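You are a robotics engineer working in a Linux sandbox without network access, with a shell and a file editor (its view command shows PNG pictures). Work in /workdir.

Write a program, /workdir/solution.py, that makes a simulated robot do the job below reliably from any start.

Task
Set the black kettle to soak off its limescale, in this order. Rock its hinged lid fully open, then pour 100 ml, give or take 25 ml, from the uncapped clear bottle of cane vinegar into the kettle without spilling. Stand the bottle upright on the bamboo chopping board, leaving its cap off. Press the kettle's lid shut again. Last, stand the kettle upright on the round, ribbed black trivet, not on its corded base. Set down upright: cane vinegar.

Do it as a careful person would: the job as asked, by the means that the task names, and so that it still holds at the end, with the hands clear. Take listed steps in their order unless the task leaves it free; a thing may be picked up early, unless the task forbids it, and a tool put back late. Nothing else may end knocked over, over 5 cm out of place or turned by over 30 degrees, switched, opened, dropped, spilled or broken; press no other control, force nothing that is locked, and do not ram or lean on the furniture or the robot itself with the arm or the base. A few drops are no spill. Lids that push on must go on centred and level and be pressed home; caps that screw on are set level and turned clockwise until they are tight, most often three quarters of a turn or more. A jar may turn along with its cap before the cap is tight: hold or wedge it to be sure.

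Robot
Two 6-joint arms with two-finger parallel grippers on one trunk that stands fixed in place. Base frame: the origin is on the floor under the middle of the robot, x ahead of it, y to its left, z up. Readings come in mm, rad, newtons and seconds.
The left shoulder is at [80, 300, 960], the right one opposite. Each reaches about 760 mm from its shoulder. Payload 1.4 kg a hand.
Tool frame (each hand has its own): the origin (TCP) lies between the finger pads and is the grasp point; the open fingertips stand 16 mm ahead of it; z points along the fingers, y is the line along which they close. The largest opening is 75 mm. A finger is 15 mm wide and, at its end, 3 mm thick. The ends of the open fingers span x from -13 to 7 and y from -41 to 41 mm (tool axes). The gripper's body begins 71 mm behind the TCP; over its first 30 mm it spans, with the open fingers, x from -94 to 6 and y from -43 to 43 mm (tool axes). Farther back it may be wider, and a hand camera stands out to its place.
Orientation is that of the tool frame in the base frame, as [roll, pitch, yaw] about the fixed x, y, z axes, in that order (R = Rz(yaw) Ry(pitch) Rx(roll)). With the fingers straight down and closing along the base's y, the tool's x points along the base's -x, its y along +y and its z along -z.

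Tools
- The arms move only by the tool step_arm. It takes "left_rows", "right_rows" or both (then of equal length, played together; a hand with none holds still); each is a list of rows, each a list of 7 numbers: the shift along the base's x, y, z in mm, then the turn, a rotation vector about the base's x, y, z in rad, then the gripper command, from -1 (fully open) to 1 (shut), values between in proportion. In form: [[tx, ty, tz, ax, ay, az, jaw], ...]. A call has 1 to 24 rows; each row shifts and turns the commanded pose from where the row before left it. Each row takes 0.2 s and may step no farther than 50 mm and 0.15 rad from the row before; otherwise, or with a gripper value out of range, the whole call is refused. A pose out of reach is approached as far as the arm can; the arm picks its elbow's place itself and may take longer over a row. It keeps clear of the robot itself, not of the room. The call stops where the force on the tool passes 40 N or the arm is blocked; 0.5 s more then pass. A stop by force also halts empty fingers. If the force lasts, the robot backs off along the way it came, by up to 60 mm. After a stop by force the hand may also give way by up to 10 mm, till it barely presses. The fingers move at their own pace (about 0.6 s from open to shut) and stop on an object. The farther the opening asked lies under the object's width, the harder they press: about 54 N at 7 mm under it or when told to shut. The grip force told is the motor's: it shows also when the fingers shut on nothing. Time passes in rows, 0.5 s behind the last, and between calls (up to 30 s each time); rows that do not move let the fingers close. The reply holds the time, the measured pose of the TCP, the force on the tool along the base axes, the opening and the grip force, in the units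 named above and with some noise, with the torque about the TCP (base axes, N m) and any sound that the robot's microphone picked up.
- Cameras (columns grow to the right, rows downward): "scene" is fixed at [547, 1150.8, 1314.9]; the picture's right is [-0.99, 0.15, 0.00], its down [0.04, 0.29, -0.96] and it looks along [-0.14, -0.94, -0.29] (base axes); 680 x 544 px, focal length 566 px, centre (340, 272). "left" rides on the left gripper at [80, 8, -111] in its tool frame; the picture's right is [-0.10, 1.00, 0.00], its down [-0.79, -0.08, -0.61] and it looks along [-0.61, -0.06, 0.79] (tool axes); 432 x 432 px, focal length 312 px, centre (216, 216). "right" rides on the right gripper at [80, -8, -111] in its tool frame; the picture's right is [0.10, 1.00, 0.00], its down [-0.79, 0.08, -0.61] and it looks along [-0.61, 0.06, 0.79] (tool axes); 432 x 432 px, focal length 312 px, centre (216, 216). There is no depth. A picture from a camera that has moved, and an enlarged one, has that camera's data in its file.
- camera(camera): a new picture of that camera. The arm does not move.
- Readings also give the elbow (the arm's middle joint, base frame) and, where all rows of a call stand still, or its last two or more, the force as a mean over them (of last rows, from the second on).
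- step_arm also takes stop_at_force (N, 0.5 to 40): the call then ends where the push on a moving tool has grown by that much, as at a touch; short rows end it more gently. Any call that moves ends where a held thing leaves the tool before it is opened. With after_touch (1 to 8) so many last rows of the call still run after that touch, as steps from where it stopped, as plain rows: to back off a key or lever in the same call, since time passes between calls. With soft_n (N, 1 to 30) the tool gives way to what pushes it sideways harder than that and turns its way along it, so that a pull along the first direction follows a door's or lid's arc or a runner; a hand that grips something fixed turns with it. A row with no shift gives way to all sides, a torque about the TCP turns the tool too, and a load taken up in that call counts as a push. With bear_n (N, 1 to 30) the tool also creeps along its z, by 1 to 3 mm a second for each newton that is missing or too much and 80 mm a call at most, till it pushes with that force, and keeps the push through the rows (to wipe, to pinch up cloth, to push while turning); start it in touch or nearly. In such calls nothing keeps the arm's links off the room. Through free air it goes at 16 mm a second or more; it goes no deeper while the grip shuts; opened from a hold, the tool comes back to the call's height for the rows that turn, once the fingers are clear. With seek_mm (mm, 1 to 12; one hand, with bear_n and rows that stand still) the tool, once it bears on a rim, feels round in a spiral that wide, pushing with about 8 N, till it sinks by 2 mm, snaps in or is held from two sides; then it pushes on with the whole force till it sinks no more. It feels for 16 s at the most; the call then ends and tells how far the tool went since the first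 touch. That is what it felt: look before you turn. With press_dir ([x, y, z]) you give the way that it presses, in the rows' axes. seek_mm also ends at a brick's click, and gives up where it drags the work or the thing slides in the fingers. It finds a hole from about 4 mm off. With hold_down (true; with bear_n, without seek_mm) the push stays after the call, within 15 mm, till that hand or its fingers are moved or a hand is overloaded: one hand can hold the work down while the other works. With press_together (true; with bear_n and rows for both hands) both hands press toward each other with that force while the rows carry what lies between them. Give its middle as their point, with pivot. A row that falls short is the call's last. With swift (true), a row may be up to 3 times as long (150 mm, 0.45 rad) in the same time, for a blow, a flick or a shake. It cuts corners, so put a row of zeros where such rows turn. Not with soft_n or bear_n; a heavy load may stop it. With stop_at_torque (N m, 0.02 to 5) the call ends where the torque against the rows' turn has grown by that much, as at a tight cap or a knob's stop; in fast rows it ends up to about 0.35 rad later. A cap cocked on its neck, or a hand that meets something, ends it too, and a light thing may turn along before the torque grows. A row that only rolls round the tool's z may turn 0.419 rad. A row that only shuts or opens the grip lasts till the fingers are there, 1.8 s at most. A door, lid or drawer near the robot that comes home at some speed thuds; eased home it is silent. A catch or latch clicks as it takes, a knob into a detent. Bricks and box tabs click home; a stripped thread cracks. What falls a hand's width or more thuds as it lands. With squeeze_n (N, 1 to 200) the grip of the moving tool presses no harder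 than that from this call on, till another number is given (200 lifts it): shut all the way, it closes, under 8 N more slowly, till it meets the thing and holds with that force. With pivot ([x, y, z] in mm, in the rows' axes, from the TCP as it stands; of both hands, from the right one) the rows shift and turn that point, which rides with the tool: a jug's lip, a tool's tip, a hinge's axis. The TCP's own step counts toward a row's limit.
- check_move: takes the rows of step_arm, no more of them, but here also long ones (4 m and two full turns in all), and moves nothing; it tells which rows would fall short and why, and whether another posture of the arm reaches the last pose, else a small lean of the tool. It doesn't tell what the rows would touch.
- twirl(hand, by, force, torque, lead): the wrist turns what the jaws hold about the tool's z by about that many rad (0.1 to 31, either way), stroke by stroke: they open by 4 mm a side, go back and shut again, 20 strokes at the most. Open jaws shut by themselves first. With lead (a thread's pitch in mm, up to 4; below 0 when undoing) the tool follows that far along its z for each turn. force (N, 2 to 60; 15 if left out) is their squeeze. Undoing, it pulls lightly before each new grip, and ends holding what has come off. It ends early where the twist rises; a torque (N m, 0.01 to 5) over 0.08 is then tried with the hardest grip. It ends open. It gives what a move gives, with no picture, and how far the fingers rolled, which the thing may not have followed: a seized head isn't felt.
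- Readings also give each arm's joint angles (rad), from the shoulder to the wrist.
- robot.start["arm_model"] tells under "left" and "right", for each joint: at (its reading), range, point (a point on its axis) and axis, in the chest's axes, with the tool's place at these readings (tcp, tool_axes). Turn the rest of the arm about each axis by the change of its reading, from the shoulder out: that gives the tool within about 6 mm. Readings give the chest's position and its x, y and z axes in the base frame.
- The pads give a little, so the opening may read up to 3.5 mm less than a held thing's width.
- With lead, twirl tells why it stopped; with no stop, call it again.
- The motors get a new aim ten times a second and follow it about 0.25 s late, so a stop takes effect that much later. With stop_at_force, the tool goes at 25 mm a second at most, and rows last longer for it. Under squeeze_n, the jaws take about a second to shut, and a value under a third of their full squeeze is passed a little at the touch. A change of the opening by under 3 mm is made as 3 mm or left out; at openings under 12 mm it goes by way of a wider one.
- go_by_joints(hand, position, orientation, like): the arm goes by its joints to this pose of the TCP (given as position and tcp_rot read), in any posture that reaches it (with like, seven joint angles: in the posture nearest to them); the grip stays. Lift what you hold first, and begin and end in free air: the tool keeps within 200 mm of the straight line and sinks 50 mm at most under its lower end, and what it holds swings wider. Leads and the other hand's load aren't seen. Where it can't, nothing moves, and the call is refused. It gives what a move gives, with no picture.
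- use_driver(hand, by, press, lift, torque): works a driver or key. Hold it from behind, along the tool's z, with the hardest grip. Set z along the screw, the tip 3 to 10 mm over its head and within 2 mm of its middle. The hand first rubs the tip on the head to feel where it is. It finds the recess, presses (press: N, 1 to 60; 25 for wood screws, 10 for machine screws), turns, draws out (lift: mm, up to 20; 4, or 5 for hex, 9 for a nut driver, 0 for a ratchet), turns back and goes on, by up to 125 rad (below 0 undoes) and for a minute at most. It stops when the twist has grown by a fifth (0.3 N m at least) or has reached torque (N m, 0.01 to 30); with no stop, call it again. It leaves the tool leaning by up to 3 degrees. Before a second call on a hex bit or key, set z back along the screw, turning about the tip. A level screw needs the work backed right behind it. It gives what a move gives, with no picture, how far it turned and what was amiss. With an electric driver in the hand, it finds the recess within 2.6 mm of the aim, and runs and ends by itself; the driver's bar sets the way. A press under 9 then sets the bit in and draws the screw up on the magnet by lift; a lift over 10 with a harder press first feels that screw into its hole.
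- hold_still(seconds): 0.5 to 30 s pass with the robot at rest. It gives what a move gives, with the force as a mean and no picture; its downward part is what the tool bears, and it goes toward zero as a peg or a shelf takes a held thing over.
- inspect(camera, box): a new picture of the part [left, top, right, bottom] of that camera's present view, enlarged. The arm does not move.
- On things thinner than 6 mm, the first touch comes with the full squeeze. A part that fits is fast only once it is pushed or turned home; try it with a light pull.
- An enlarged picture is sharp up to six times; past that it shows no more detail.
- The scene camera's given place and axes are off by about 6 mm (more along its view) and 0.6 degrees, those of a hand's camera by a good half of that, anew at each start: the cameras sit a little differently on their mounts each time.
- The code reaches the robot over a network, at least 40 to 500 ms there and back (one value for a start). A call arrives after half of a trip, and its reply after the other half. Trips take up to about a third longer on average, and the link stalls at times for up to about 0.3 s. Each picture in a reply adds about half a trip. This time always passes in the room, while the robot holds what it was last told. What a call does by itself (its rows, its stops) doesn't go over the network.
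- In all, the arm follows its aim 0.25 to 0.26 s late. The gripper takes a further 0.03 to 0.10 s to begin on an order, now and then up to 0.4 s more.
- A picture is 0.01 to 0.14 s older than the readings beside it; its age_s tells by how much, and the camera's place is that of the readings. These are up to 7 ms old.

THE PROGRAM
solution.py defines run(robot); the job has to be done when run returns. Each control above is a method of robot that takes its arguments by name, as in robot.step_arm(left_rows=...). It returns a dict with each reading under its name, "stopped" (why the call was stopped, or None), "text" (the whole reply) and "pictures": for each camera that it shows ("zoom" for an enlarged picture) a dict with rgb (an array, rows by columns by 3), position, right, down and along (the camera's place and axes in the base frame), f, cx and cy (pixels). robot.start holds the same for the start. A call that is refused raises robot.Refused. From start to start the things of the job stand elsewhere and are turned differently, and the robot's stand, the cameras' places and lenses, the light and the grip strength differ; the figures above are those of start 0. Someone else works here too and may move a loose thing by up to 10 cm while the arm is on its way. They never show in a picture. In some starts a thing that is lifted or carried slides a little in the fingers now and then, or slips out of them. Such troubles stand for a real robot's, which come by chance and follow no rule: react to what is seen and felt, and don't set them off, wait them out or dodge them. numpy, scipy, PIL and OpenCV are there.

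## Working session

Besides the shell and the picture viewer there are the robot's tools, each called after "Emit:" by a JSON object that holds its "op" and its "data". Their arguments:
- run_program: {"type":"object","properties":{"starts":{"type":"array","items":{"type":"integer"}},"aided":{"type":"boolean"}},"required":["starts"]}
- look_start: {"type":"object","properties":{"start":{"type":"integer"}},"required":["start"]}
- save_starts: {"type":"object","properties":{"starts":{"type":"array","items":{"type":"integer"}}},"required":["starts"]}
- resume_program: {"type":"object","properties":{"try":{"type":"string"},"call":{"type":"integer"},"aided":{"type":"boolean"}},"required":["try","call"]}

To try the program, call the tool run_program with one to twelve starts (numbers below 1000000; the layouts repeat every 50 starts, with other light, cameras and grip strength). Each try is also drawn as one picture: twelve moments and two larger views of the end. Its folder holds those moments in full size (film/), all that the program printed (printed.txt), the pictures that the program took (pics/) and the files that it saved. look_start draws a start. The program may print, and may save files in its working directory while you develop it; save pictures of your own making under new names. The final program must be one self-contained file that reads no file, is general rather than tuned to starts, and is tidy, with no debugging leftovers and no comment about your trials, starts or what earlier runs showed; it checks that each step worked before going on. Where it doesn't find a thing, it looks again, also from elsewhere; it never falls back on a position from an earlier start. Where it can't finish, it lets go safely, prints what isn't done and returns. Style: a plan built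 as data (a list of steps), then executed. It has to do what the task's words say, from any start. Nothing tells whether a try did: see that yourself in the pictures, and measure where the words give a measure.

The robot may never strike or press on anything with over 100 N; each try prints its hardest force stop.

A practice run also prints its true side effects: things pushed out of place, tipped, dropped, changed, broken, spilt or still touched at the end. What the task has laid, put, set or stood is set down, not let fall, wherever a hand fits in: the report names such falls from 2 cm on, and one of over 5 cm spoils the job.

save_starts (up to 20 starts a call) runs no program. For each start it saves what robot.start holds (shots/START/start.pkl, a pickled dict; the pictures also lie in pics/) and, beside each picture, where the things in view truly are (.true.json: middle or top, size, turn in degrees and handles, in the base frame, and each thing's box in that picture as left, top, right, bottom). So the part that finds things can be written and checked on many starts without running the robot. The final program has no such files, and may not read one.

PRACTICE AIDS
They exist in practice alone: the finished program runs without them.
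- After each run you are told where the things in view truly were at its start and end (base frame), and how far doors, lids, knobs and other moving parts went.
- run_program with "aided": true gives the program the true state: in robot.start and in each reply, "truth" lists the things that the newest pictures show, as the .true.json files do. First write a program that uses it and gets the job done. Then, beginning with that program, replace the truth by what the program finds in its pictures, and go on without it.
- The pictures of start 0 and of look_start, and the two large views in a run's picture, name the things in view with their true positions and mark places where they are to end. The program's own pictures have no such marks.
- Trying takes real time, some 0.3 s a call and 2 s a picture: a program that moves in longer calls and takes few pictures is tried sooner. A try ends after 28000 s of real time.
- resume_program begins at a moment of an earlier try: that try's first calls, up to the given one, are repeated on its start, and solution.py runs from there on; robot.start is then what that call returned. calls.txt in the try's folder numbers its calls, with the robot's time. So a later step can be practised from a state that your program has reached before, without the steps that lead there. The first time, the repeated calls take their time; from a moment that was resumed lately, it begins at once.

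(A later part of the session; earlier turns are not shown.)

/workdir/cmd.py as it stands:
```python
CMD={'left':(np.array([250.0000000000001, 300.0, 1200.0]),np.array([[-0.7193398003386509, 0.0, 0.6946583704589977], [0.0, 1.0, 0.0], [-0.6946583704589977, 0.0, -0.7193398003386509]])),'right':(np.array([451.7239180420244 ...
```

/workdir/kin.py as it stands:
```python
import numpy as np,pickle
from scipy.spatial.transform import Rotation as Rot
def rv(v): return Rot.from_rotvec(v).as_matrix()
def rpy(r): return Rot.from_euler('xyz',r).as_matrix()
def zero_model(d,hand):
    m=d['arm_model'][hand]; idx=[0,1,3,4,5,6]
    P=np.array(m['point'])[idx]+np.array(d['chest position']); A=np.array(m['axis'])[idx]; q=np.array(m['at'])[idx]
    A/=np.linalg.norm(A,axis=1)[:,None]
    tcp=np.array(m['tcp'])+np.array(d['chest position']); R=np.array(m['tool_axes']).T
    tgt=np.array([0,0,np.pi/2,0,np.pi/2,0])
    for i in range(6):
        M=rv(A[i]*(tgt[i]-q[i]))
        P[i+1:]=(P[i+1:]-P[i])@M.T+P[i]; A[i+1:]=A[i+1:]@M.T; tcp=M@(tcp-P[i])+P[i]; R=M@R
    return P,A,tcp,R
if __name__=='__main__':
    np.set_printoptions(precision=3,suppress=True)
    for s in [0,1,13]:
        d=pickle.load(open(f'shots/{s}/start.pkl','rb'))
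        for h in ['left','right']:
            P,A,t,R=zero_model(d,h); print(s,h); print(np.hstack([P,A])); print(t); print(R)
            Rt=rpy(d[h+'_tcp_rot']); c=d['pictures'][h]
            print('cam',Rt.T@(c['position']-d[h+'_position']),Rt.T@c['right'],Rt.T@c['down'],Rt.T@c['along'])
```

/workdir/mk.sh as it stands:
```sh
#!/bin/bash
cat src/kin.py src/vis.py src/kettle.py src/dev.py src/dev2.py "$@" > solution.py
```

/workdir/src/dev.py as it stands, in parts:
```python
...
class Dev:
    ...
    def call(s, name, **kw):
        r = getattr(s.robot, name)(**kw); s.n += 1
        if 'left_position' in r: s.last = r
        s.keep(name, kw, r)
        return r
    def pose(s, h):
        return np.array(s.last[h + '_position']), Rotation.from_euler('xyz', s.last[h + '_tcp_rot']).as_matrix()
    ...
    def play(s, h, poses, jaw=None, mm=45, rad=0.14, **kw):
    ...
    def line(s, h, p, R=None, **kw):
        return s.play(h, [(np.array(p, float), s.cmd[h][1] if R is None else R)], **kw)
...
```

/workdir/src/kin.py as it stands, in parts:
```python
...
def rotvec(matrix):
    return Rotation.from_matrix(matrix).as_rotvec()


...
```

```bash
cd /workdir; cat > e6.py <<'E'
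def main(d):
    d.cmd=dict(CMD); h='right'; d.jaw[h]=1
    def show(tag):
        r=d.last; e=d.pose(h)[0]-d.cmd[h][0]
        print(tag,r['t'],d.pose(h)[0].round(0),'lag %.0f'%np.linalg.norm(e),'rot %.1f'%np.degrees(np.linalg.norm(rotvec(d.pose(h)[1]@d.cmd[h][1].T))),r['stopped'] and r['stopped'][:60],[l[:150] for l in r['text'].split('\n') if not l.startswith(('t:','left_','right_','chest','stop','right joints'))])
        return r['stopped']
    d.say=lambda *a:None
    d.line(h,d.cmd[h][0]+[0,0,44]);d.line(h,d.cmd[h][0]+[0,0,44]);d.line(h,d.cmd[h][0]+[0,0,44]); d.line(h,d.cmd[h][0]+[40,0,0]); show('out fast')
    home=d.cmd[h]
    for kw in [dict(swift=True),dict(stop_at_torque=5),dict(stop_at_force=40),dict(soft_n=30),dict()]:
        for i in range(3):
            before=d.pose(h); s=np.array([0,8*(-1)**i,0.])
            d.line(h,d.cmd[h][0]+s,mm=2,**kw)
            if show(kw):
                d.cmd[h]=(before[0]+s,before[1]); d.line(h,*home); show('  recover'); break
    p,R=d.pose(h)
    r=d.call('go_by_joints',hand=h,position=[float(v) for v in p+[0,20,40]],orientation=d.last[h+'_tcp_rot']); print(p); show('gbj')
    d.call('hold_still',seconds=1); show('hold')
    d.play(h,[d.cmd[h]]*3); show('zero')
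E
./mk.sh cmd.py e6.py
```

```text
(no output)
```

Emit:
{"op": "resume_program", "data": {"try": "009_start0", "call": 70}}

```text
start 0: the program ran to its end; ended at 129 s after 21 calls; force stops 0; side effects: kettle is still touched; picture: runs/013_start0/film.png
truly, at the start (base frame, mm): kettle lid middle [484.0, -261.0, 1099.0], turned to -0.0 degrees (shut 0.0, open 82.0); cane vinegar bottle middle [594.0, 169.0, 1001.0], turned -107.0 degrees; kettle middle [469.0, -237.0, 998.0], turned 122.0 degrees; chopping board top [510.0, 470.0, 918.0], turned -90.0 degrees; trivet top [430.0, 40.0, 918.0], turned -90.0 degrees; bottle cap middle [450.0, 190.0, 909.0], turned -90.0 degrees; mug middle [430.0, -460.0, 947.0], turned -150.0 degrees; spotted baking dish middle [450.0, 500.0, 939.0], turned -105.0 degrees; browned chicken drumstick middle [480.0, 464.0, 947.0], turned -90.0 degrees; browned chicken thigh middle [434.0, 540.0, 946.0], turned -90.0 degrees; bamboo chopping board middle [515.0, 469.0, 914.0], turned -92.0 degrees; trivet middle [430.0, 40.0, 909.0], turned -90.0 degrees; kettle switch middle [539.0, -166.0, 922.0], turned to -0.0 degrees (shut 0.0, open 14.0)
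truly, at the end (base frame, mm): kettle lid middle [542.0, -217.0, 1215.0], turned to -0.0 degrees (shut 0.0, open 82.0); cane vinegar bottle middle [594.0, 169.0, 1001.0], turned -107.0 degrees; kettle middle [497.0, -195.0, 1123.0], turned 118.0 degrees; chopping board top [510.0, 470.0, 918.0], turned -90.0 degrees; trivet top [430.0, 40.0, 918.0], turned -90.0 degrees; kettle switch middle [542.0, -130.0, 1026.0], turned to -0.0 degrees (shut 0.0, open 14.0); trivet middle [430.0, 40.0, 909.0], turned -90.0 degrees; lime middle [687.0, -33.0, 930.0], turned -92.0 degrees; red onion middle [704.0, -80.0, 934.0], turned -92.0 degrees; lime middle [709.0, 5.0, 929.0], turned -92.0 degrees; copper wire basket middle [743.0, -44.0, 950.0], turned -90.0 degrees; bottle cap middle [450.0, 190.0, 909.0], turned -90.0 degrees; white deep plate middle [743.0, -44.0, 918.0], turned -90.0 degrees; red onion middle [776.0, -76.0, 936.0], turned -90.0 degrees; mug middle [430.0, -460.0, 947.0], turned -150.0 degrees; spotted baking dish middle [450.0, 500.0, 939.0], turned -105.0 degrees
truly, parts that move: kettle lid turns from 0 (shut) to 82 (open) degrees: -0 at the start, -0 to -0 on the way, -0 at the end; kettle switch turns from 0 (shut) to 14 (open) degrees: -0 at the start, -0 to -0 on the way, -0 at the end
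out fast 100.5 [ 476. -151. 1186.] lag 93 rot 19.8 None []
{'swift': True} 102.1 [ 474. -143. 1189.] lag 91 rot 19.3 None []
{'swift': True} 103.7 [ 476. -149. 1189.] lag 90 rot 19.4 None []
{'swift': True} 105.3 [ 474. -143. 1189.] lag 90 rot 19.4 None []
{'stop_at_torque': 5} 107.4 [ 444. -135. 1121.] lag 0 rot 0.0 stopped in row 4 (right hand): the arm was blocked; the comm []
  recover 108.9 [ 482. -146. 1182.] lag 96 rot 19.8 None []
{'stop_at_force': 40} 110.5 [ 480. -140. 1184.] lag 94 rot 19.5 None []
{'stop_at_force': 40} 112.6 [ 451. -145. 1119.] lag 0 rot 0.0 stopped in row 4 (right hand): the arm was blocked; the comm []
  recover 114.0 [ 484. -143. 1184.] lag 94 rot 19.6 None []
{'soft_n': 30} 115.6 [ 482. -137. 1185.] lag 94 rot 19.6 None []
{'soft_n': 30} 117.7 [ 453. -142. 1119.] lag 0 rot 0.0 stopped in row 4 (right hand): the arm was blocked; the comm []
  recover 119.2 [ 484. -142. 1180.] lag 99 rot 20.3 None []
{} 120.8 [ 482. -139. 1183.] lag 95 rot 19.8 None []
{} 122.5 [ 484. -144. 1183.] lag 95 rot 19.9 None []
{} 124.1 [ 482. -139. 1185.] lag 93 rot 19.6 None []
[ 482.3 -138.6 1185.2]
gbj 125.3 [ 459. -116. 1160.] lag 125 rot 35.5 None []
hold 127.1 [ 460. -116. 1161.] lag 125 rot 35.4 None []
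zero 128.5 [ 460. -116. 1161.] lag 124 rot 35.3 None []
```

```bash
cd /workdir && ls && cat src/kin.py && cat src/vis.py
```

```text
bl.py
cmd.py
e1.py
e2.py
e3.py
e4.py
e5.py
e6.py
kc.py
kin.py
kref.py
kshape.py
lg.py
mk.sh
mont.py
pics
res.py
runs
sheet.py
shots
solution.py
src
start0
t1.py
tab.py
v
import numpy as np
import cv2
from scipy.spatial.transform import Rotation

X, Y, Z = np.eye(3)
BASE = {"left": np.array([60.0, 300.0, 960.0]), "right": np.array([60.0, -300.0, 960.0])}
UPPER, FORE, FORE_RISE, WRIST, HAND, HAND_OFFSET = 264.0, 245.0, 60.0, 74.0, 166.3, 44.0
LOW = np.array([-2.55, -1.536, 0.035, -1.536, -1.536, -2.059])
HIGH = np.array([2.55, 2.059, 3.054, 1.536, 1.536, 2.059])
TOOL_AT_REST = np.array([[0.0, 0, 1], [0, 1, 0], [-1, 0, 0]])


def turn(vector):
    return cv2.Rodrigues(np.asarray(vector, float))[0]


def rotvec(matrix):
    return Rotation.from_matrix(matrix).as_rotvec()


def unit(v):
    return np.asarray(v, float) / np.linalg.norm(v)


def heading(angle):
    return np.array([np.cos(angle), np.sin(angle), 0.0])


def wrap(angle):
    return (angle + np.pi) % (2 * np.pi) - np.pi


def aim(yaw, pitch, roll=0.0):
    """Tool axes for fingers that point along a heading, pitched down and rolled (degrees)."""
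    yaw, pitch, roll = np.radians([yaw, pitch, roll])
    return turn(Z * yaw) @ turn(Y * pitch) @ turn(X * roll) @ TOOL_AT_REST


def chain(hand, q):
    """Points on the six joint axes, the axes, and the tool's position and axes."""
    r1 = turn(Z * q[0])
    shoulder = BASE[hand] + r1 @ (20 * X)
    r2 = r1 @ turn(Y * q[1])
    elbow = shoulder + r2 @ (UPPER * Z)
    r3 = r2 @ turn(Y * (q[2] - np.pi / 2))
    wrist = elbow + r3 @ (FORE * X + FORE_RISE * Z)
    r4 = r3 @ turn(Y * q[3])
    knuckle = wrist + r4 @ (WRIST * X)
    r5 = r4 @ turn(Z * q[4])
    rot = r5 @ turn(X * q[5]) @ TOOL_AT_REST
    tcp = knuckle + rot @ (HAND_OFFSET * X + HAND * Z)
    points = np.array([BASE[hand], shoulder, elbow, wrist, knuckle, knuckle])
    return points, np.array([Z, r1[:, 1], r1[:, 1], r1[:, 1], r4[:, 2], r5[:, 0]]), tcp, rot


def forward(hand, q):
    return chain(hand, q)[2:]


def inverse(hand, tcp, rot):
    """Joint angles for a tool pose, and the least room that is left to a limit (rad; below 0: out of reach)."""
    knuckle = tcp - rot @ (HAND_OFFSET * X + HAND * Z) - BASE[hand]
    q0 = np.arctan2(knuckle[1], knuckle[0])
    r1 = turn(Z * q0)
    local = r1.T @ rot
    q4 = np.arcsin(np.clip(local[1, 2], -1, 1))
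    slope = np.arctan2(-local[2, 2], local[0, 2])
    out = np.hypot(knuckle[0], knuckle[1]) - 20 - WRIST * np.cos(slope)
    up = knuckle[2] + WRIST * np.sin(slope)
    fore, span = np.hypot(FORE, FORE_RISE), np.hypot(out, up)
    bend = np.arccos(np.clip((span ** 2 - UPPER ** 2 - fore ** 2) / (2 * UPPER * fore), -1, 1))
    q1 = np.arctan2(out, up) - np.arctan2(fore * np.sin(bend), UPPER + fore * np.cos(bend))
    q2 = bend + np.arctan2(FORE_RISE, FORE)
    q3 = wrap(slope - (q1 + q2 - np.pi / 2))
    rest = (turn(Y * slope) @ turn(Z * q4)).T @ local @ TOOL_AT_REST.T
    q = np.array([q0, q1, q2, q3, q4, np.arctan2(rest[2, 1], rest[1, 1])])
    stretch = (UPPER + fore - 6 - span) / 100
    return q, min((q - LOW).min(), (HIGH - q).min(), stretch)


# ---------------------------------------------------------------- pictures and model fitting

def frame(rot=np.eye(3), position=(0, 0, 0)):
    matrix = np.eye(4)
    matrix[:3, :3], matrix[:3, 3] = rot, position
    return matrix


def carry(matrix, points):
    return np.asarray(points) @ matrix[:3, :3].T + matrix[:3, 3]


def nudged(pose, step, about=(0, 0, 0)):
    """A pose shifted by step[:3] and turned by step[3:6] round one of its own points (world axes)."""
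    rot, centre = turn(step[3:6]), carry(pose, about)
    return frame(rot, centre - rot @ centre + step[:3]) @ pose


def ring(radius, height, count=48, centre=(0, 0)):
    a = np.arange(count) * 2 * np.pi / count
    return np.c_[centre[0] + radius * np.cos(a), centre[1] + radius * np.sin(a), np.full(count, height)]


class Picture:
    """A picture with its camera; 'layers' holds the maps that edges and lines are sought in."""

    def __init__(self, data, hidden=None):
        self.rgb = data["rgb"]
        u, _, vt = np.linalg.svd(np.c_[data["right"], data["down"], data["along"]])
        self.pose = frame(u @ vt, data["position"])
        self.f, self.centre = data["f"], np.array([data["cx"] - 0.5, data["cy"] - 0.5])
        self.seen = np.ones(self.rgb.shape[:2], np.float32) if hidden is None else 1 - hidden.astype(np.float32)
        self.light = np.log(self.rgb.astype(np.float32) + 14)
        self.layers = {}

    def layer(self, name, blur):
        if (name, blur) not in self.layers:
            red, green, blue = self.light.transpose(2, 0, 1)
            grey = (red + green + blue) / 3
            source = {"grey": grey, "blue": 2.0 * (blue - red) - 0.5 * grey}[name]
            self.layers[name, blur] = cv2.GaussianBlur(source, (0, 0), blur)
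        return self.layers[name, blur]

    def pixels(self, local):
        return self.centre + self.f * local[..., :2] / np.maximum(local[..., 2:], 5.0)

    def project(self, points):
        return self.pixels(carry(np.linalg.inv(self.pose), points))

    def on_level(self, pixels, height):
        rays = np.c_[(np.atleast_2d(pixels) - self.centre) / self.f, np.ones(len(np.atleast_2d(pixels)))]
        rays = rays @ self.pose[:3, :3].T
        return self.pose[:3, 3] + rays * ((height - self.pose[2, 3]) / rays[:, 2:])


def sample(image, pixels, border=cv2.BORDER_REPLICATE):
    flat = np.ascontiguousarray(pixels, np.float32).reshape(-1, 2)
    padded = np.zeros((len(flat) // 512 + 1, 512, 2), np.float32)
    padded.reshape(-1, 2)[:len(flat)] = flat
    values = cv2.remap(image, padded, None, cv2.INTER_LINEAR, borderMode=border)
    return values.reshape(-1, *image.shape[2:])[:len(flat)].reshape(*pixels.shape[:-1], *image.shape[2:])


def outline(parts, local_of, step):
    """Points on the joint outline of convex parts: (point, a point farther along it, part number).

    The outside lies to the same side of each pair. local_of takes a part's points to camera axes.
    """
    hulls, found = [], []
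    for k, part in enumerate(parts):
        local = local_of(part)
        flat = (1000 * local[:, :2] / np.maximum(local[:, 2:], 5.0)).astype(np.float32)
        order = cv2.convexHull(flat, returnPoints=False)[:, 0]
        hulls.append(flat[order])
        corners = part[np.r_[order, order[0]]]
        run = np.r_[0, np.cumsum(np.linalg.norm(np.diff(corners, axis=0), axis=1))]
        at = np.arange(step[k] / 2, run[-1], step[k])
        pair = [np.stack([np.interp(at + d, run, c, period=run[-1]) for c in corners.T], 1) for d in (0, 1.0, -1.0)]
        found.append(np.c_[pair[0], pair[0] + (pair[1] - pair[2]) / 2, np.full(len(at), k)])
    found = np.vstack(found)
    local = local_of(found[:, :3])
    flat, keep = 1000 * local[:, :2] / np.maximum(local[:, 2:], 5.0), local[:, 2] > 30
    for k, hull in enumerate(hulls):
        side = np.roll(hull, -1, 0) - hull
        side /= np.linalg.norm(side, axis=1, keepdims=True) + 1e-9
        offset = flat[:, None] - hull
        depth = (side[:, 0] * offset[..., 1] - side[:, 1] * offset[..., 0]).min(1)
        keep &= (found[:, 6] == k) | (depth < -200 / local[:, 2])
    return found[keep, :3], found[keep, 3:6], found[keep, 6].astype(int)


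class Marks:
    """Model points to be matched: each is an edge (width 0) or a line of some width (mm) in a layer."""

    def __init__(self, points, onward, layer="grey", width=0.0, contrast=0.5, moving=None):
        self.points, self.onward, self.layer, self.width, self.contrast = points, onward, layer, width, contrast
        self.moving = np.zeros(len(points), bool) if moving is None else moving


def evidence(picture, marks, pixels, normals, width, blur):
    """How well each pixel shows the mark: 1 for the expected contrast or more, 0 for none."""
    image = picture.layer(marks.layer, blur)
    if marks.width:
        out = normals * (0.5 * width + 1.2 * blur + 0.4)
        middle = sample(image, pixels)
        rise = np.minimum(middle - sample(image, pixels + out), middle - sample(image, pixels - out))
    else:
        out = normals * (1.2 * blur)
        rise = sample(image, pixels + out) - sample(image, pixels - out)
    return rise / marks.contrast


def placed(picture, marks, to_camera):
    """Pixels, normals and pixels per mm of marks; to_camera holds the fixed and the moving part's transform."""
    both = np.stack([marks.points, marks.onward])
    local = np.where(marks.moving[:, None], carry(to_camera[1], both), carry(to_camera[0], both))
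    here, there = picture.pixels(local)
    along = there - here
    along /= np.linalg.norm(along, axis=1, keepdims=True) + 1e-9
    return here, np.c_[along[:, 1], -along[:, 0]], picture.f / np.maximum(local[0, :, 2], 5.0)


def fit(sightings, start, spread, reaches=(6, 4, 2.5, 1.5, 1.5)):
    """Least-squares fit of parameters to pictures, with a Gaussian prior round zero.

    A sighting is (picture, marks_of, pose_of): pose_of(x) gives the thing's transforms to the camera, and
    marks_of(transforms) its marks. Returns the parameters, the share of marks matched in each picture,
    and the parameters' covariance. Reaches are in thousandths of a radian times five, or pixels if more.
    """
    x, spread = np.array(start, float), np.asarray(spread, float)
    for reach in reaches:
        matches, shares = [], []
        for picture, marks_of, pose_of in sightings:
            to_camera, hits, tried = pose_of(x), 0, 0
            for marks in marks_of(to_camera):
                if not len(marks.points):
                    continue
                pixels, normals, scale = placed(picture, marks, to_camera)
                span = max(2.0, reach * np.median(scale))
                shifts = np.linspace(-span, span, 2 * int(np.ceil(span * 2)) + 1)
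                probes = pixels[:, None] + shifts[:, None] * normals[:, None]
                seen = sample(picture.seen, probes, cv2.BORDER_CONSTANT) > 0.99
                score = seen * evidence(picture, marks, probes, normals[:, None],
                                        (marks.width * scale)[:, None, None], 0.9)
                peak = np.zeros_like(score)
                peak[:, 1:-1] = (score[:, 1:-1] >= score[:, :-2]) & (score[:, 1:-1] > score[:, 2:]) & seen[:, 2:] & seen[:, :-2]
                best = np.argmax(peak * np.tanh(np.maximum(score, 0)) * (1 - 0.5 * (shifts / span) ** 2), 1)
                best, rows = np.clip(best, 1, len(shifts) - 2), np.arange(len(best))
                a, b, c = (score[rows, best + d] for d in (-1, 0, 1))
                offset = shifts[best] + (shifts[1] - shifts[0]) * np.clip(0.5 * (a - c) / (a - 2 * b + c - 1e-9), -1, 1)
                weight = peak[rows, best] * np.clip(b, 0, 1) * (b > 0.25)
                tried += seen[:, len(shifts) // 2].sum()
                hits += ((weight > 0) & (np.abs(offset) < np.maximum(1.2, 0.9 * scale))).sum()
                matches.append((picture, marks, pose_of, pixels + offset[:, None] * normals, normals, weight,
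                                span, np.hypot(0.6, 0.6 * scale)))
            shares.append(hits / max(tried, 25))

        def misses(x):
            poses = {id(m[2]): None for m in matches}
            for m in matches:
                if poses[id(m[2])] is None:
                    poses[id(m[2])] = m[2](x)
            return np.concatenate([((placed(m[0], m[1], poses[id(m[2])])[0] - m[3]) * m[4]).sum(1) for m in matches])

        if not matches:
            return x, [0.0] * len(sightings), np.diag(spread ** 2)
        weight, noise = np.concatenate([m[5] for m in matches]), np.concatenate([m[7] for m in matches])
        span = np.concatenate([np.full(len(m[5]), m[6]) for m in matches])
        miss = misses(x)
        slopes = np.stack([(misses(x + 0.01 * d) - miss) * 100 for d in np.diag(spread)], 1)
        step = np.zeros(len(x))
        for width in (1.0, 0.6, 0.4, 0.3):
            w = weight / noise ** 2 / (1 + ((miss + slopes @ step) / np.maximum(width * span, 0.6)) ** 2) ** 2
            normal = slopes.T @ (slopes * w[:, None]) + np.eye(len(x))
            step = -np.linalg.solve(normal, slopes.T @ (w * miss) + x / spread)
        x = x + step * spread
    return x, shares, np.linalg.inv(normal) * np.outer(spread, spread)
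```

```bash
cd /workdir && cat src/kettle.py && cat src/dev.py && cat src/dev2.py && cat mk.sh lg.py mont.py tab.py res.py
```

```text
# ---------------------------------------------------------------- the kettle

COUNTER = 900.0
RIM_HEIGHT, RIM_RADIUS, FOOT_RADIUS = 196.0, 59.0, 78.0
HINGE, KNOB, LID_OPEN = np.array([58.0, 0, 199]), np.array([-16.0, 0, 222]), np.radians(82)
HANDLE_RADIUS = 11.2
HANDLE = np.array([[55, 0, 178], [96, 0, 182.3], [111.3, 0, 176], [120.6, 0, 162], [122.6, 0, 139],
                   [127, 0, 70], [121.4, 0, 55], [109.6, 0, 46], [70, 0, 35]])
SWITCH = heading(np.radians(-61.5))


def lid_frame(angle):
    return nudged(np.eye(4), np.r_[0, 0, 0, 0, angle, 0], HINGE)


def kettle_parts():
    """Convex parts of the body and of the lid. Origin: the middle of the foot; x points to the handle."""
    k = np.arange(160) + 0.5
    height, a = 1 - k / 80, k * np.pi * (3 - 5 ** 0.5)
    ball = HANDLE_RADIUS * np.c_[np.sqrt(1 - height ** 2) * np.cos(a), np.sqrt(1 - height ** 2) * np.sin(a), height]
    pot = np.vstack([ring(r, z, 64) for r, z in ((76, 0), (78, 2.5), (78, 14), (69.3, 105), (59.3, 195))])
    spout = np.array([[-82.3, 2, 195], [-82.3, -2, 195], [-53, 27, 195], [-53, -27, 195], [-63, 0, 161],
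                      [-56, 22, 170], [-56, -22, 170]])
    across = np.cross(Z, SWITCH)
    lever = np.array([SWITCH * r + across * s + Z * z for r in (95, 119) for s in (-11, 11) for z in (19.5, 25.5)])
    dome = np.vstack([ring(r, z) for r, z in ((58.6, 197.5), (58.6, 200.8), (50, 204.4), (23, 208.4), (8, 210.3))])
    dome[:, 0] = np.maximum(dome[:, 0], -38)
    cap = np.vstack([ring(r, z, 24, KNOB[:2]) for r, z in ((7, 217), (11, 219), (12, 222), (11, 225), (7, 227))])
    stem = np.vstack([ring(5.1, z, 16, KNOB[:2]) for z in (207, 219)])
    handle = [np.vstack([a + ball, b + ball]) for a, b in zip(HANDLE, HANDLE[1:])]
    return [pot, spout, lever] + handle, [dome, cap, stem]


BODY_PARTS, LID_PARTS = kettle_parts()


def kettle_marks(to_camera, step=5.0):
    swing = np.linalg.inv(to_camera[0]) @ to_camera[1]
    parts = BODY_PARTS + [carry(swing, part) for part in LID_PARTS]
    steps = [step] * len(BODY_PARTS) + [0.8 * step, 0.4 * step, 0.4 * step]
    points, onward, part = outline(parts, lambda p: carry(to_camera[0], p), steps)
    moving, back = part >= len(BODY_PARTS), np.linalg.inv(swing)
    points[moving], onward[moving] = carry(back, points[moving]), carry(back, onward[moving])
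    return [Marks(points, onward, moving=moving)]

import pickle
class Dev:
    def __init__(s, robot):
        s.robot = robot; s.last = robot.start; s.log = []; s.n = 0
        s.cmd = {h: s.pose(h) for h in BASE}; s.jaw = {h: -1.0 for h in BASE}
        s.keep('start', {}, robot.start)
    def keep(s, name, kw, r):
        s.log.append((name, kw, {k: v for k, v in r.items()}, dict(s.cmd)))
    def save(s):
        out = []
        for name, kw, r, cmd in s.log:
            r = dict(r); r['pictures'] = {c: {k: (cv2.imencode('.png', v)[1] if k == 'rgb' else v) for k, v in p.items()} for c, p in (r.get('pictures') or {}).items()}
            out.append((name, kw, r, cmd))
        pickle.dump(out, open('log.pkl', 'wb'))
    def call(s, name, **kw):
        r = getattr(s.robot, name)(**kw); s.n += 1
        if 'left_position' in r: s.last = r
        s.keep(name, kw, r)
        return r
    def pose(s, h):
        return np.array(s.last[h + '_position']), Rotation.from_euler('xyz', s.last[h + '_tcp_rot']).as_matrix()
    def say(s, h, tag=''):
        p, R = s.pose(h); cp, cR = s.cmd[h]; r = s.last
        print(s.n, tag, 't', r['t'], 'p', p.round(1), 'err', (p - cp).round(1), np.degrees(rotvec(R @ cR.T)).round(1), 'F', r[h + '_force'], 'T', r[h + '_torque'], 'gap', r[h + '_finger_gap'], r[h + '_grip_force'], r['stopped'], r.get('sound', ''))
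    def play(s, h, poses, jaw=None, mm=45, rad=0.14, **kw):
        if jaw is not None: s.jaw[h] = jaw
        rows = []; p, R = s.cmd[h]
        for p1, R1 in poses:
            d = p1 - p; w = rotvec(R1 @ R.T); n = max(1, int(np.ceil(max(np.linalg.norm(d) / mm, np.linalg.norm(w) / rad))))
            rows += [[*map(float, d / n), *map(float, w / n), s.jaw[h]]] * n; p, R = p1, R1
        s.cmd[h] = (p, R)
        for i in range(0, len(rows), 24):
            r = s.call('step_arm', **{h + '_rows': rows[i:i + 24]}, **kw)
            if r['stopped']:
                s.say(h, 'STOP'); s.cmd[h] = s.pose(h); break
        return r
    def line(s, h, p, R=None, **kw):
        return s.play(h, [(np.array(p, float), s.cmd[h][1] if R is None else R)], **kw)
    def joint(s, h, p, R, **kw):
        q0, _ = inverse(h, *s.cmd[h]); q1, m = inverse(h, np.array(p, float), R)
        if m < 0: print('unreachable', p, m, q1)
        n = int(np.ceil(max(np.abs(q1 - q0).max() / 0.09, 1)))
        return s.play(h, [forward(h, q0 + (q1 - q0) * t) for t in np.linspace(0, 1, n + 1)[1:]], **kw)
    def grip(s, h, jaw, **kw):
        return s.play(h, [s.cmd[h]], jaw=jaw, **kw)
    def truth(s):
        T = {}
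        for _, _, r, _ in s.log:
            t = r.get('truth')
            if t:
                for x in (t['things'] if isinstance(t, dict) else t): T[x['name'] + ('_top' if 'top' in x else '')] = x
        return T
def run(robot):
    np.set_printoptions(precision=2, suppress=True, linewidth=200)
    d = Dev(robot)
    try: main(d)
    finally: d.save()
def project(p,P):
    v=np.asarray(P,float)-p['position']; z=v@p['along']
    return np.stack([p['cx']+p['f']*(v@p['right'])/z,p['cy']+p['f']*(v@p['down'])/z],-1)
def zoom(d,cam,pic,P,half):
    c=project(pic,P); r=half*pic['f']/((np.asarray(P)-pic['position'])@pic['along'])
    H,W=pic['rgb'].shape[:2]
    b=[int(max(0,c[0]-r)),int(max(0,c[1]-r)),int(min(W,c[0]+r)),int(min(H,c[1]+r))]
    return d.call('inspect',camera=cam,box=b)['pictures']['zoom']
def ready(d,h):
    p,R=d.cmd[h]
    d.line(h,[min(p[0],250),p[1],p[2]]); d.joint(h,[250,BASE[h][1],1200],aim(0,46))
def grip_mask(shape=(432,432)):
    m=np.zeros(shape,np.uint8); m[305:]=1
    cv2.fillPoly(m,[np.array([[0,290],[125,160],[150,160],[150,310],[0,310]]),np.array([[280,310],[280,160],[310,160],[432,290],[432,310]])],1)
    return m
def coarse(pic,marks,tc,rng,blur=2.0):
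    best=0
    d=np.stack(np.meshgrid(*[np.arange(-rng,rng+1,2.)]*2),-1).reshape(-1,1,2)
    for m in marks:
        px,n,sc=placed(pic,m,tc); pr=px+d
        best=best+(np.tanh(evidence(pic,m,pr,n,(m.width*sc)[:,None],blur))*sample(pic.seen,pr,cv2.BORDER_CONSTANT)).sum(1)
    return d[np.argmax(best),0]
def kframe(T):
    a=np.radians(T['kettle']['yaw']); c=np.array(T['kettle']['centre'])-28*heading(a); return frame(turn(Z*a),[c[0],c[1],900])
def hand_fix(d,h,W,marks_of,lid=0.0):
    pic=Picture(d.call('camera',camera=h)['pictures'][h],grip_mask())
    read=frame(*d.pose(h)[::-1]); mount=np.linalg.inv(read)@pic.pose
    g=frame(*true_pose(d,h)[::-1]); first=not d.err[h].any()
    def pose_of(x):
        t=np.linalg.inv(nudged(g,x)@mount)@W; return t,t@lid_frame(lid)
    x=np.zeros(6); dd=coarse(pic,marks_of(pose_of(x)),pose_of(x),30 if first else 12)
    best=None
    for k in (0,1):
        x=np.zeros(6); x[3:]=k*pic.pose[:3,:3]@[dd[1]/pic.f,-dd[0]/pic.f,0]
        res=fit([(pic,marks_of,pose_of)],x,np.array([5,5,5,.04,.04,.04])*(1 if first else .5),(10,8,6,4,3,2,1.5))
        if best is None or res[1][0]>best[1][0]: best=res
    x,sh,C=best; true=nudged(g,x)
    d.err[h]=np.r_[(true-read)[:3,3],rotvec(read[:3,:3].T@true[:3,:3])]
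    print('fix',h,np.round(sh,2),'tcp err',d.err[h][:3].round(1),'rot',np.degrees(d.err[h][3:]).round(1))
def tocmd(d,h,p,R):
    c=np.array(p,float)-d.err[h][:3],R@turn(-d.err[h][3:]); q,m=inverse(h,*c)
    if m<0: print('unreachable',p,m,q)
    return c
def true_pose(d,h):
    p,R=d.pose(h); return p+d.err[h][:3],R@turn(d.err[h][3:])
def goto(d,h,p,R,joint=False,settle=1,**kw):
    c=tocmd(d,h,p,R)
    (d.joint if joint else d.line)(h,*c,**kw)
    for i in range(settle):
        mp,mR=d.pose(h); cp,cR=d.cmd[h]
        if np.linalg.norm(c[0]-mp)>1.5: d.line(h,cp+c[0]-mp,c[1]@mR.T@cR)
def snap(d,P,half=170):
    return zoom(d,'scene',d.log[0][2]['pictures']['scene'],P,half)
def lidnow(d):
    r=d.call('camera',camera='scene'); return [(t['now'],t['pivot']) for t in r['truth'] if t['name']=='kettle lid']
def thing(d,name='kettle'):
    r=d.call('camera',camera='scene'); return [{k:t.get(k) for k in('centre','yaw','tilt')} for t in r['truth'] if t['name']==name]
def sounds(d):
    for i,(n,kw,r,c) in enumerate(d.log):
        for l in r['text'].split('\n'):
            if not l.startswith(('t:','left','right','chest')) and n not in('camera','inspect'): print('  ',i,l)
def servo(d,h,p,R,n=1,**kw):
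    "p,R: wanted reading"
    for i in range(n):
        mp,mR=d.pose(h); cp,cR=d.cmd[h]; d.line(h,cp+p-mp,R@mR.T@cR,**kw)
#!/bin/bash
cat src/kin.py src/vis.py src/kettle.py src/dev.py src/dev2.py "$@" > solution.py
exec(open('/workdir/src/kin.py').read())
import pickle,glob,json,sys
np.set_printoptions(precision=2,suppress=True,linewidth=200)
def load(run):
    f=glob.glob(f'/workdir/runs/{run}*/log.pkl')[0]
    L=pickle.load(open(f,'rb'))
    for name,kw,r,cmd in L:
        for p in r['pictures'].values(): p['rgb']=cv2.imdecode(p['rgb'],1)
    return L
def proj(p,P):
    v=np.asarray(P,float)-p['position']; z=v@p['along']
    return np.stack([p['cx']+p['f']*(v@p['right'])/z,p['cy']+p['f']*(v@p['down'])/z],-1)
def loadp(path):
    L=pickle.load(open(f'/workdir/runs/{path}/log.pkl','rb'))
    for name,kw,r,cmd in L:
        for p in r['pictures'].values(): p['rgb']=cv2.imdecode(p['rgb'],1)
    return L
def truthof(L,upto=None):
    T={}
    for n,kw,r,c in L[:upto]:
        for x in r.get('truth') or []: T[x['name']+('_top' if 'top' in x else '')]=x
    return T
def pics(L): return [(i,kw.get('camera',c),c,p) for i,(n,kw,r,cmd) in enumerate(L) for c,p in r['pictures'].items()]
def gam(im,g=0.6): return (255*(im/255.)**g).astype(np.uint8)
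def save(f,im): cv2.imwrite('/workdir/v/'+f,im[:,:,::-1])
import sys,numpy as np,cv2
# mont.py out cols size gamma files...
out,cols,size,g=sys.argv[1],int(sys.argv[2]),int(sys.argv[3]),float(sys.argv[4]); ims=[]
for f in sys.argv[5:]:
    im=cv2.imread(f); s=size/im.shape[0]; im=cv2.resize(im,None,fx=s,fy=s,interpolation=cv2.INTER_AREA if s<1 else cv2.INTER_CUBIC)
    im=(255*(im/255.)**g).astype(np.uint8); cv2.putText(im,f.split('/')[-1][:-4],(3,14),0,0.5,(0,255,255),1); ims.append(im)
W=max(i.shape[1] for i in ims); H=max(i.shape[0] for i in ims)
ims=[np.pad(i,((0,H-i.shape[0]),(0,W-i.shape[1]),(0,0))) for i in ims]
while len(ims)%cols: ims.append(ims[0]*0)
cv2.imwrite(out,np.vstack([np.hstack(ims[i:i+cols]) for i in range(0,len(ims),cols)]))
import json,pickle,sys,glob,os
import numpy as np
def truth(s):
    T={}
    for c in ['scene','left','right']:
        for t in json.load(open(f'shots/{s}/pics/000_{c}.true.json'))['things']:
            k=t['name']+('_top' if 'top' in t else '')
            if k not in T: T[k]=t
    return T
if __name__=='__main__':
  for s in sorted(int(x) for x in os.listdir('shots')):
    T=truth(s); d=pickle.load(open(f'shots/{s}/start.pkl','rb'))
    g=lambda n,k:T.get(n,{}).get(k)
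    print(s,'K',g('kettle','centre'),g('kettle','yaw'),g('kettle','size'),'lid',g('kettle lid','centre'),'B',g('cane vinegar bottle','centre'),g('cane vinegar bottle','size'),'T',g('trivet','centre'),'board',g('bamboo chopping board','centre'),g('bamboo chopping board','yaw'))
    print('    dish',g('spotted baking dish','centre'),g('spotted baking dish','yaw'),'cap',g('bottle cap','centre'),'mug',g('mug','centre'),'sw',g('kettle switch','centre'),'cam',d['pictures']['scene']['position'],d['pictures']['scene']['f'],d['pictures']['left']['f'],'L',d['left_position'],'R',d['right_position'],d['chest position'], [k for k in T if k not in truth(0)])
# res.py run call : prints a line that restores the commanded poses of that moment
exec(open('/workdir/lg.py').read())
L=pickle.load(open(f'/workdir/runs/{sys.argv[1]}/log.pkl','rb')); c=L[int(sys.argv[2])][3]
print('CMD={'+','.join(f"'{h}':(np.array({c[h][0].tolist()}),np.array({c[h][1].tolist()}))" for h in c)+'}')
```

View /workdir/start0/pics/000_scene.png

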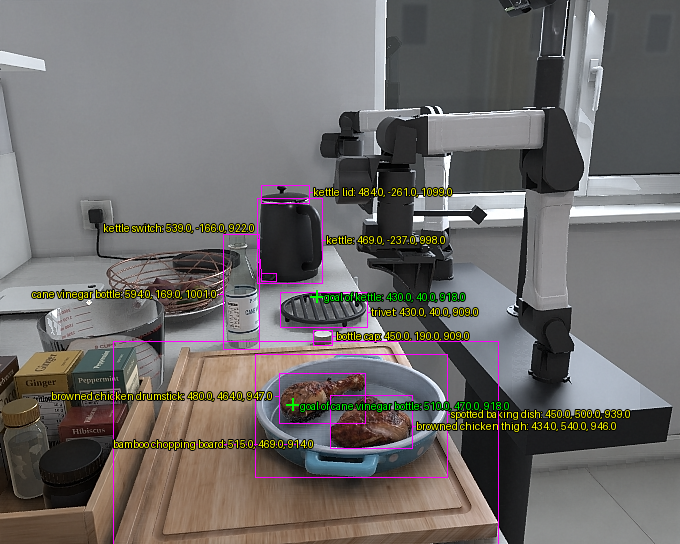

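```bash
cd /workdir && cat e5.py e6.py; ls runs; python3 tab.py | grep -v dish | cut -c1-260
```

```text
def trygrasp(d,h,dyaw,pitch,roll,pt,deep):
    d.call('camera',camera='scene'); T=d.truth(); K=kframe(T); P=carry(K,pt); R=aim(T['kettle']['yaw']+180+dyaw,pitch,roll); z=R[:,2]
    print('=====',h,dyaw,pitch,roll,pt,deep)
    d.grip(h,-1 if abs(dyaw)<40 else -0.3)
    goto(d,h,P-z*70+[0,0,0],R,joint=True,settle=0); 
    goto(d,h,P+z*deep,R); d.grip(h,1,squeeze_n=200); d.say(h,'grip')
    p,R=d.pose(h); c=d.cmd[h]
    for dz in [20,30,40,50,50,50]:
        servo(d,h,p+[0,0,dz],R,mm=10,rad=.04); print('   ',d.pose(h)[0]-p,np.degrees(rotvec(d.pose(h)[1]@R.T)),thing(d))
    d.say(h,'lift'); snap(d,P-[0,0,20],200)
    d.call('hold_still',seconds=6); d.say(h,'hold'); print(thing(d))
    servo(d,h,p,R,mm=10); d.line(h,*c,mm=8,rad=.04); d.grip(h,-0.3); print(thing(d)); d.line(h,p-z*80)
def main(d):
    d.err={h:np.zeros(6) for h in BASE}
    for a in ['right','left']: ready(d,a)
    trygrasp(d,'left',0,20,0,[122.6,0,135],12)
    trygrasp(d,'left',0,20,0,[123.6,0,120],0)
    d.joint('left',[250,300,1200],aim(0,46))
    trygrasp(d,'right',85,25,0,[123,0,130],12)
    trygrasp(d,'right',45,25,0,[123,0,130],12)
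    sounds(d)
def main(d):
    d.cmd=dict(CMD); h='right'; d.jaw[h]=1
    def show(tag):
        r=d.last; e=d.pose(h)[0]-d.cmd[h][0]
        print(tag,r['t'],d.pose(h)[0].round(0),'lag %.0f'%np.linalg.norm(e),'rot %.1f'%np.degrees(np.linalg.norm(rotvec(d.pose(h)[1]@d.cmd[h][1].T))),r['stopped'] and r['stopped'][:60],[l[:150] for l in r['text'].split('\n') if not l.startswith(('t:','left_','right_','chest','stop','right joints'))])
        return r['stopped']
    d.say=lambda *a:None
    d.line(h,d.cmd[h][0]+[0,0,44]);d.line(h,d.cmd[h][0]+[0,0,44]);d.line(h,d.cmd[h][0]+[0,0,44]); d.line(h,d.cmd[h][0]+[40,0,0]); show('out fast')
    home=d.cmd[h]
    for kw in [dict(swift=True),dict(stop_at_torque=5),dict(stop_at_force=40),dict(soft_n=30),dict()]:
        for i in range(3):
            before=d.pose(h); s=np.array([0,8*(-1)**i,0.])
            d.line(h,d.cmd[h][0]+s,mm=2,**kw)
            if show(kw):
                d.cmd[h]=(before[0]+s,before[1]); d.line(h,*home); show('  recover'); break
    p,R=d.pose(h)
    r=d.call('go_by_joints',hand=h,position=[float(v) for v in p+[0,20,40]],orientation=d.last[h+'_tcp_rot']); print(p); show('gbj')
    d.call('hold_still',seconds=1); show('hold')
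    d.play(h,[d.cmd[h]]*3); show('zero')
002_start1
003_start0
004_start0
005_start1
005_start10
005_start2
005_start3
005_start8
005_start9
006_start0
007_start0
008_start0
009_start0
010_start0
011_start0
012_start0
013_start0
0 K [469.0, -237.0, 998.0] 122.0 [219.0, 156.0, 196.0] lid [484.0, -261.0, 1099.0] B [594.0, 169.0, 1001.0] [58.0, 58.0, 203.0] T [430.0, 40.0, 909.0] board [515.0, 469.0, 914.0] -92.0
1 K [535.0, -216.0, 998.0] 60.0 [219.0, 156.0, 196.0] lid [520.0, -240.0, 1099.0] B [666.0, 137.0, 1001.0] [58.0, 58.0, 203.0] T [503.0, 23.0, 909.0] board [615.0, 469.0, 914.0] -92.0
2 K [473.0, -173.0, 998.0] -118.0 [219.0, 156.0, 196.0] lid [487.0, -148.0, 1099.0] B [614.0, 156.0, 1001.0] [58.0, 58.0, 203.0] T [466.0, 86.0, 909.0] board [565.0, 519.0, 914.0] -92.0
3 K [518.0, -139.0, 998.0] 2.0 [219.0, 156.0, 196.0] lid [490.0, -139.0, 1099.0] B [615.0, 121.0, 1001.0] [58.0, 58.0, 203.0] T [446.0, 89.0, 909.0] board [565.0, 519.0, 914.0] -92.0
4 K [588.0, -336.0, 998.0] -154.0 [219.0, 156.0, 196.0] lid [613.0, -324.0, 1099.0] B [715.0, -61.0, 1001.0] [58.0, 58.0, 203.0] T [560.0, -46.0, 909.0] board [665.0, 369.0, 914.0] -92.0
5 K [562.0, -189.0, 998.0] -87.0 [219.0, 156.0, 196.0] lid [562.0, -161.0, 1099.0] B [558.0, 176.0, 1001.0] [58.0, 58.0, 203.0] T [510.0, 35.0, 909.0] board [565.0, 519.0, 914.0] -92.0
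6 K [525.0, -206.0, 998.0] 117.0 [219.0, 156.0, 196.0] lid [537.0, -231.0, 1099.0] B [639.0, 143.0, 1001.0] [58.0, 58.0, 203.0] T [471.0, 53.0, 909.0] board [565.0, 469.0, 914.0] -92.0
7 K [556.0, -231.0, 998.0] -79.0 [219.0, 156.0, 196.0] lid [551.0, -203.0, 1099.0] B [658.0, 183.0, 1001.0] [58.0, 58.0, 203.0] T [529.0, 33.0, 909.0] board [615.0, 469.0, 914.0] -92.0
8 K [585.0, -300.0, 998.0] 14.0 [219.0, 156.0, 196.0] lid [558.0, -307.0, 1099.0] B [749.0, 46.0, 1001.0] [58.0, 58.0, 203.0] T [580.0, -60.0, 909.0] board [665.0, 369.0, 914.0] -92.0
9 K [550.0, -239.0, 998.0] 176.0 [219.0, 156.0, 196.0] lid [578.0, -241.0, 1099.0] B [674.0, 135.0, 1001.0] [58.0, 58.0, 203.0] T [512.0, -4.0, 909.0] board [615.0, 419.0, 914.0] -92.0
10 K [518.0, -206.0, 998.0] -17.0 [219.0, 156.0, 196.0] lid [491.0, -198.0, 1099.0] B [656.0, 161.0, 1001.0] [58.0, 58.0, 203.0] T [457.0, 20.0, 909.0] board [565.0, 469.0, 914.0] -92.0
11 K [512.0, -260.0, 998.0] -132.0 [219.0, 156.0, 196.0] lid [531.0, -240.0, 1099.0] B [656.0, 129.0, 1001.0] [58.0, 58.0, 203.0] T [467.0, -5.0, 909.0] board [565.0, 419.0, 914.0] -92.0
12 K [534.0, -297.0, 998.0] -96.0 [219.0, 156.0, 196.0] lid [537.0, -269.0, 1099.0] B [627.0, 101.0, 1001.0] [58.0, 58.0, 203.0] T [475.0, -22.0, 909.0] board [565.0, 419.0, 914.0] -92.0
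13 K [433.0, -136.0, 998.0] 4.0 [219.0, 156.0, 196.0] lid [405.0, -137.0, 1099.0] B [582.0, 207.0, 1001.0] [58.0, 58.0, 203.0] T None board [515.0, 519.0, 914.0] -92.0
14 K [581.0, -303.0, 998.0] 73.0 [219.0, 156.0, 196.0] lid [573.0, -330.0, 1099.0] B [644.0, 124.0, 1001.0] [58.0, 58.0, 203.0] T [530.0, -10.0, 909.0] board [615.0, 419.0, 914.0] -92.0
15 K [551.0, -223.0, 998.0] -121.0 [219.0, 156.0, 196.0] lid [566.0, -199.0, 1099.0] B [685.0, 140.0, 1001.0] [58.0, 58.0, 203.0] T [501.0, 34.0, 909.0] board [615.0, 469.0, 914.0] -92.0
16 K [427.0, -214.0, 998.0] -116.0 [219.0, 156.0, 196.0] lid [440.0, -189.0, 1099.0] B [574.0, 161.0, 1001.0] [58.0, 58.0, 203.0] T [421.0, 29.0, 909.0] board [515.0, 469.0, 914.0] -92.0
17 K [575.0, -338.0, 998.0] -163.0 [219.0, 156.0, 196.0] lid [602.0, -331.0, 1099.0] B [738.0, 57.0, 1001.0] [58.0, 58.0, 203.0] T [556.0, -65.0, 909.0] board [665.0, 369.0, 914.0] -92.0
18 K [543.0, -205.0, 998.0] 86.0 [219.0, 156.0, 196.0] lid [541.0, -233.0, 1099.0] B [631.0, 156.0, 1001.0] [58.0, 58.0, 203.0] T [480.0, 40.0, 909.0] board [565.0, 469.0, 914.0] -92.0
19 K [580.0, -328.0, 998.0] 40.0 [219.0, 156.0, 196.0] lid [558.0, -345.0, 1099.0] B [736.0, 63.0, 1001.0] [58.0, 58.0, 203.0] T [584.0, -71.0, 909.0] board [665.0, 369.0, 914.0] -92.0
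```

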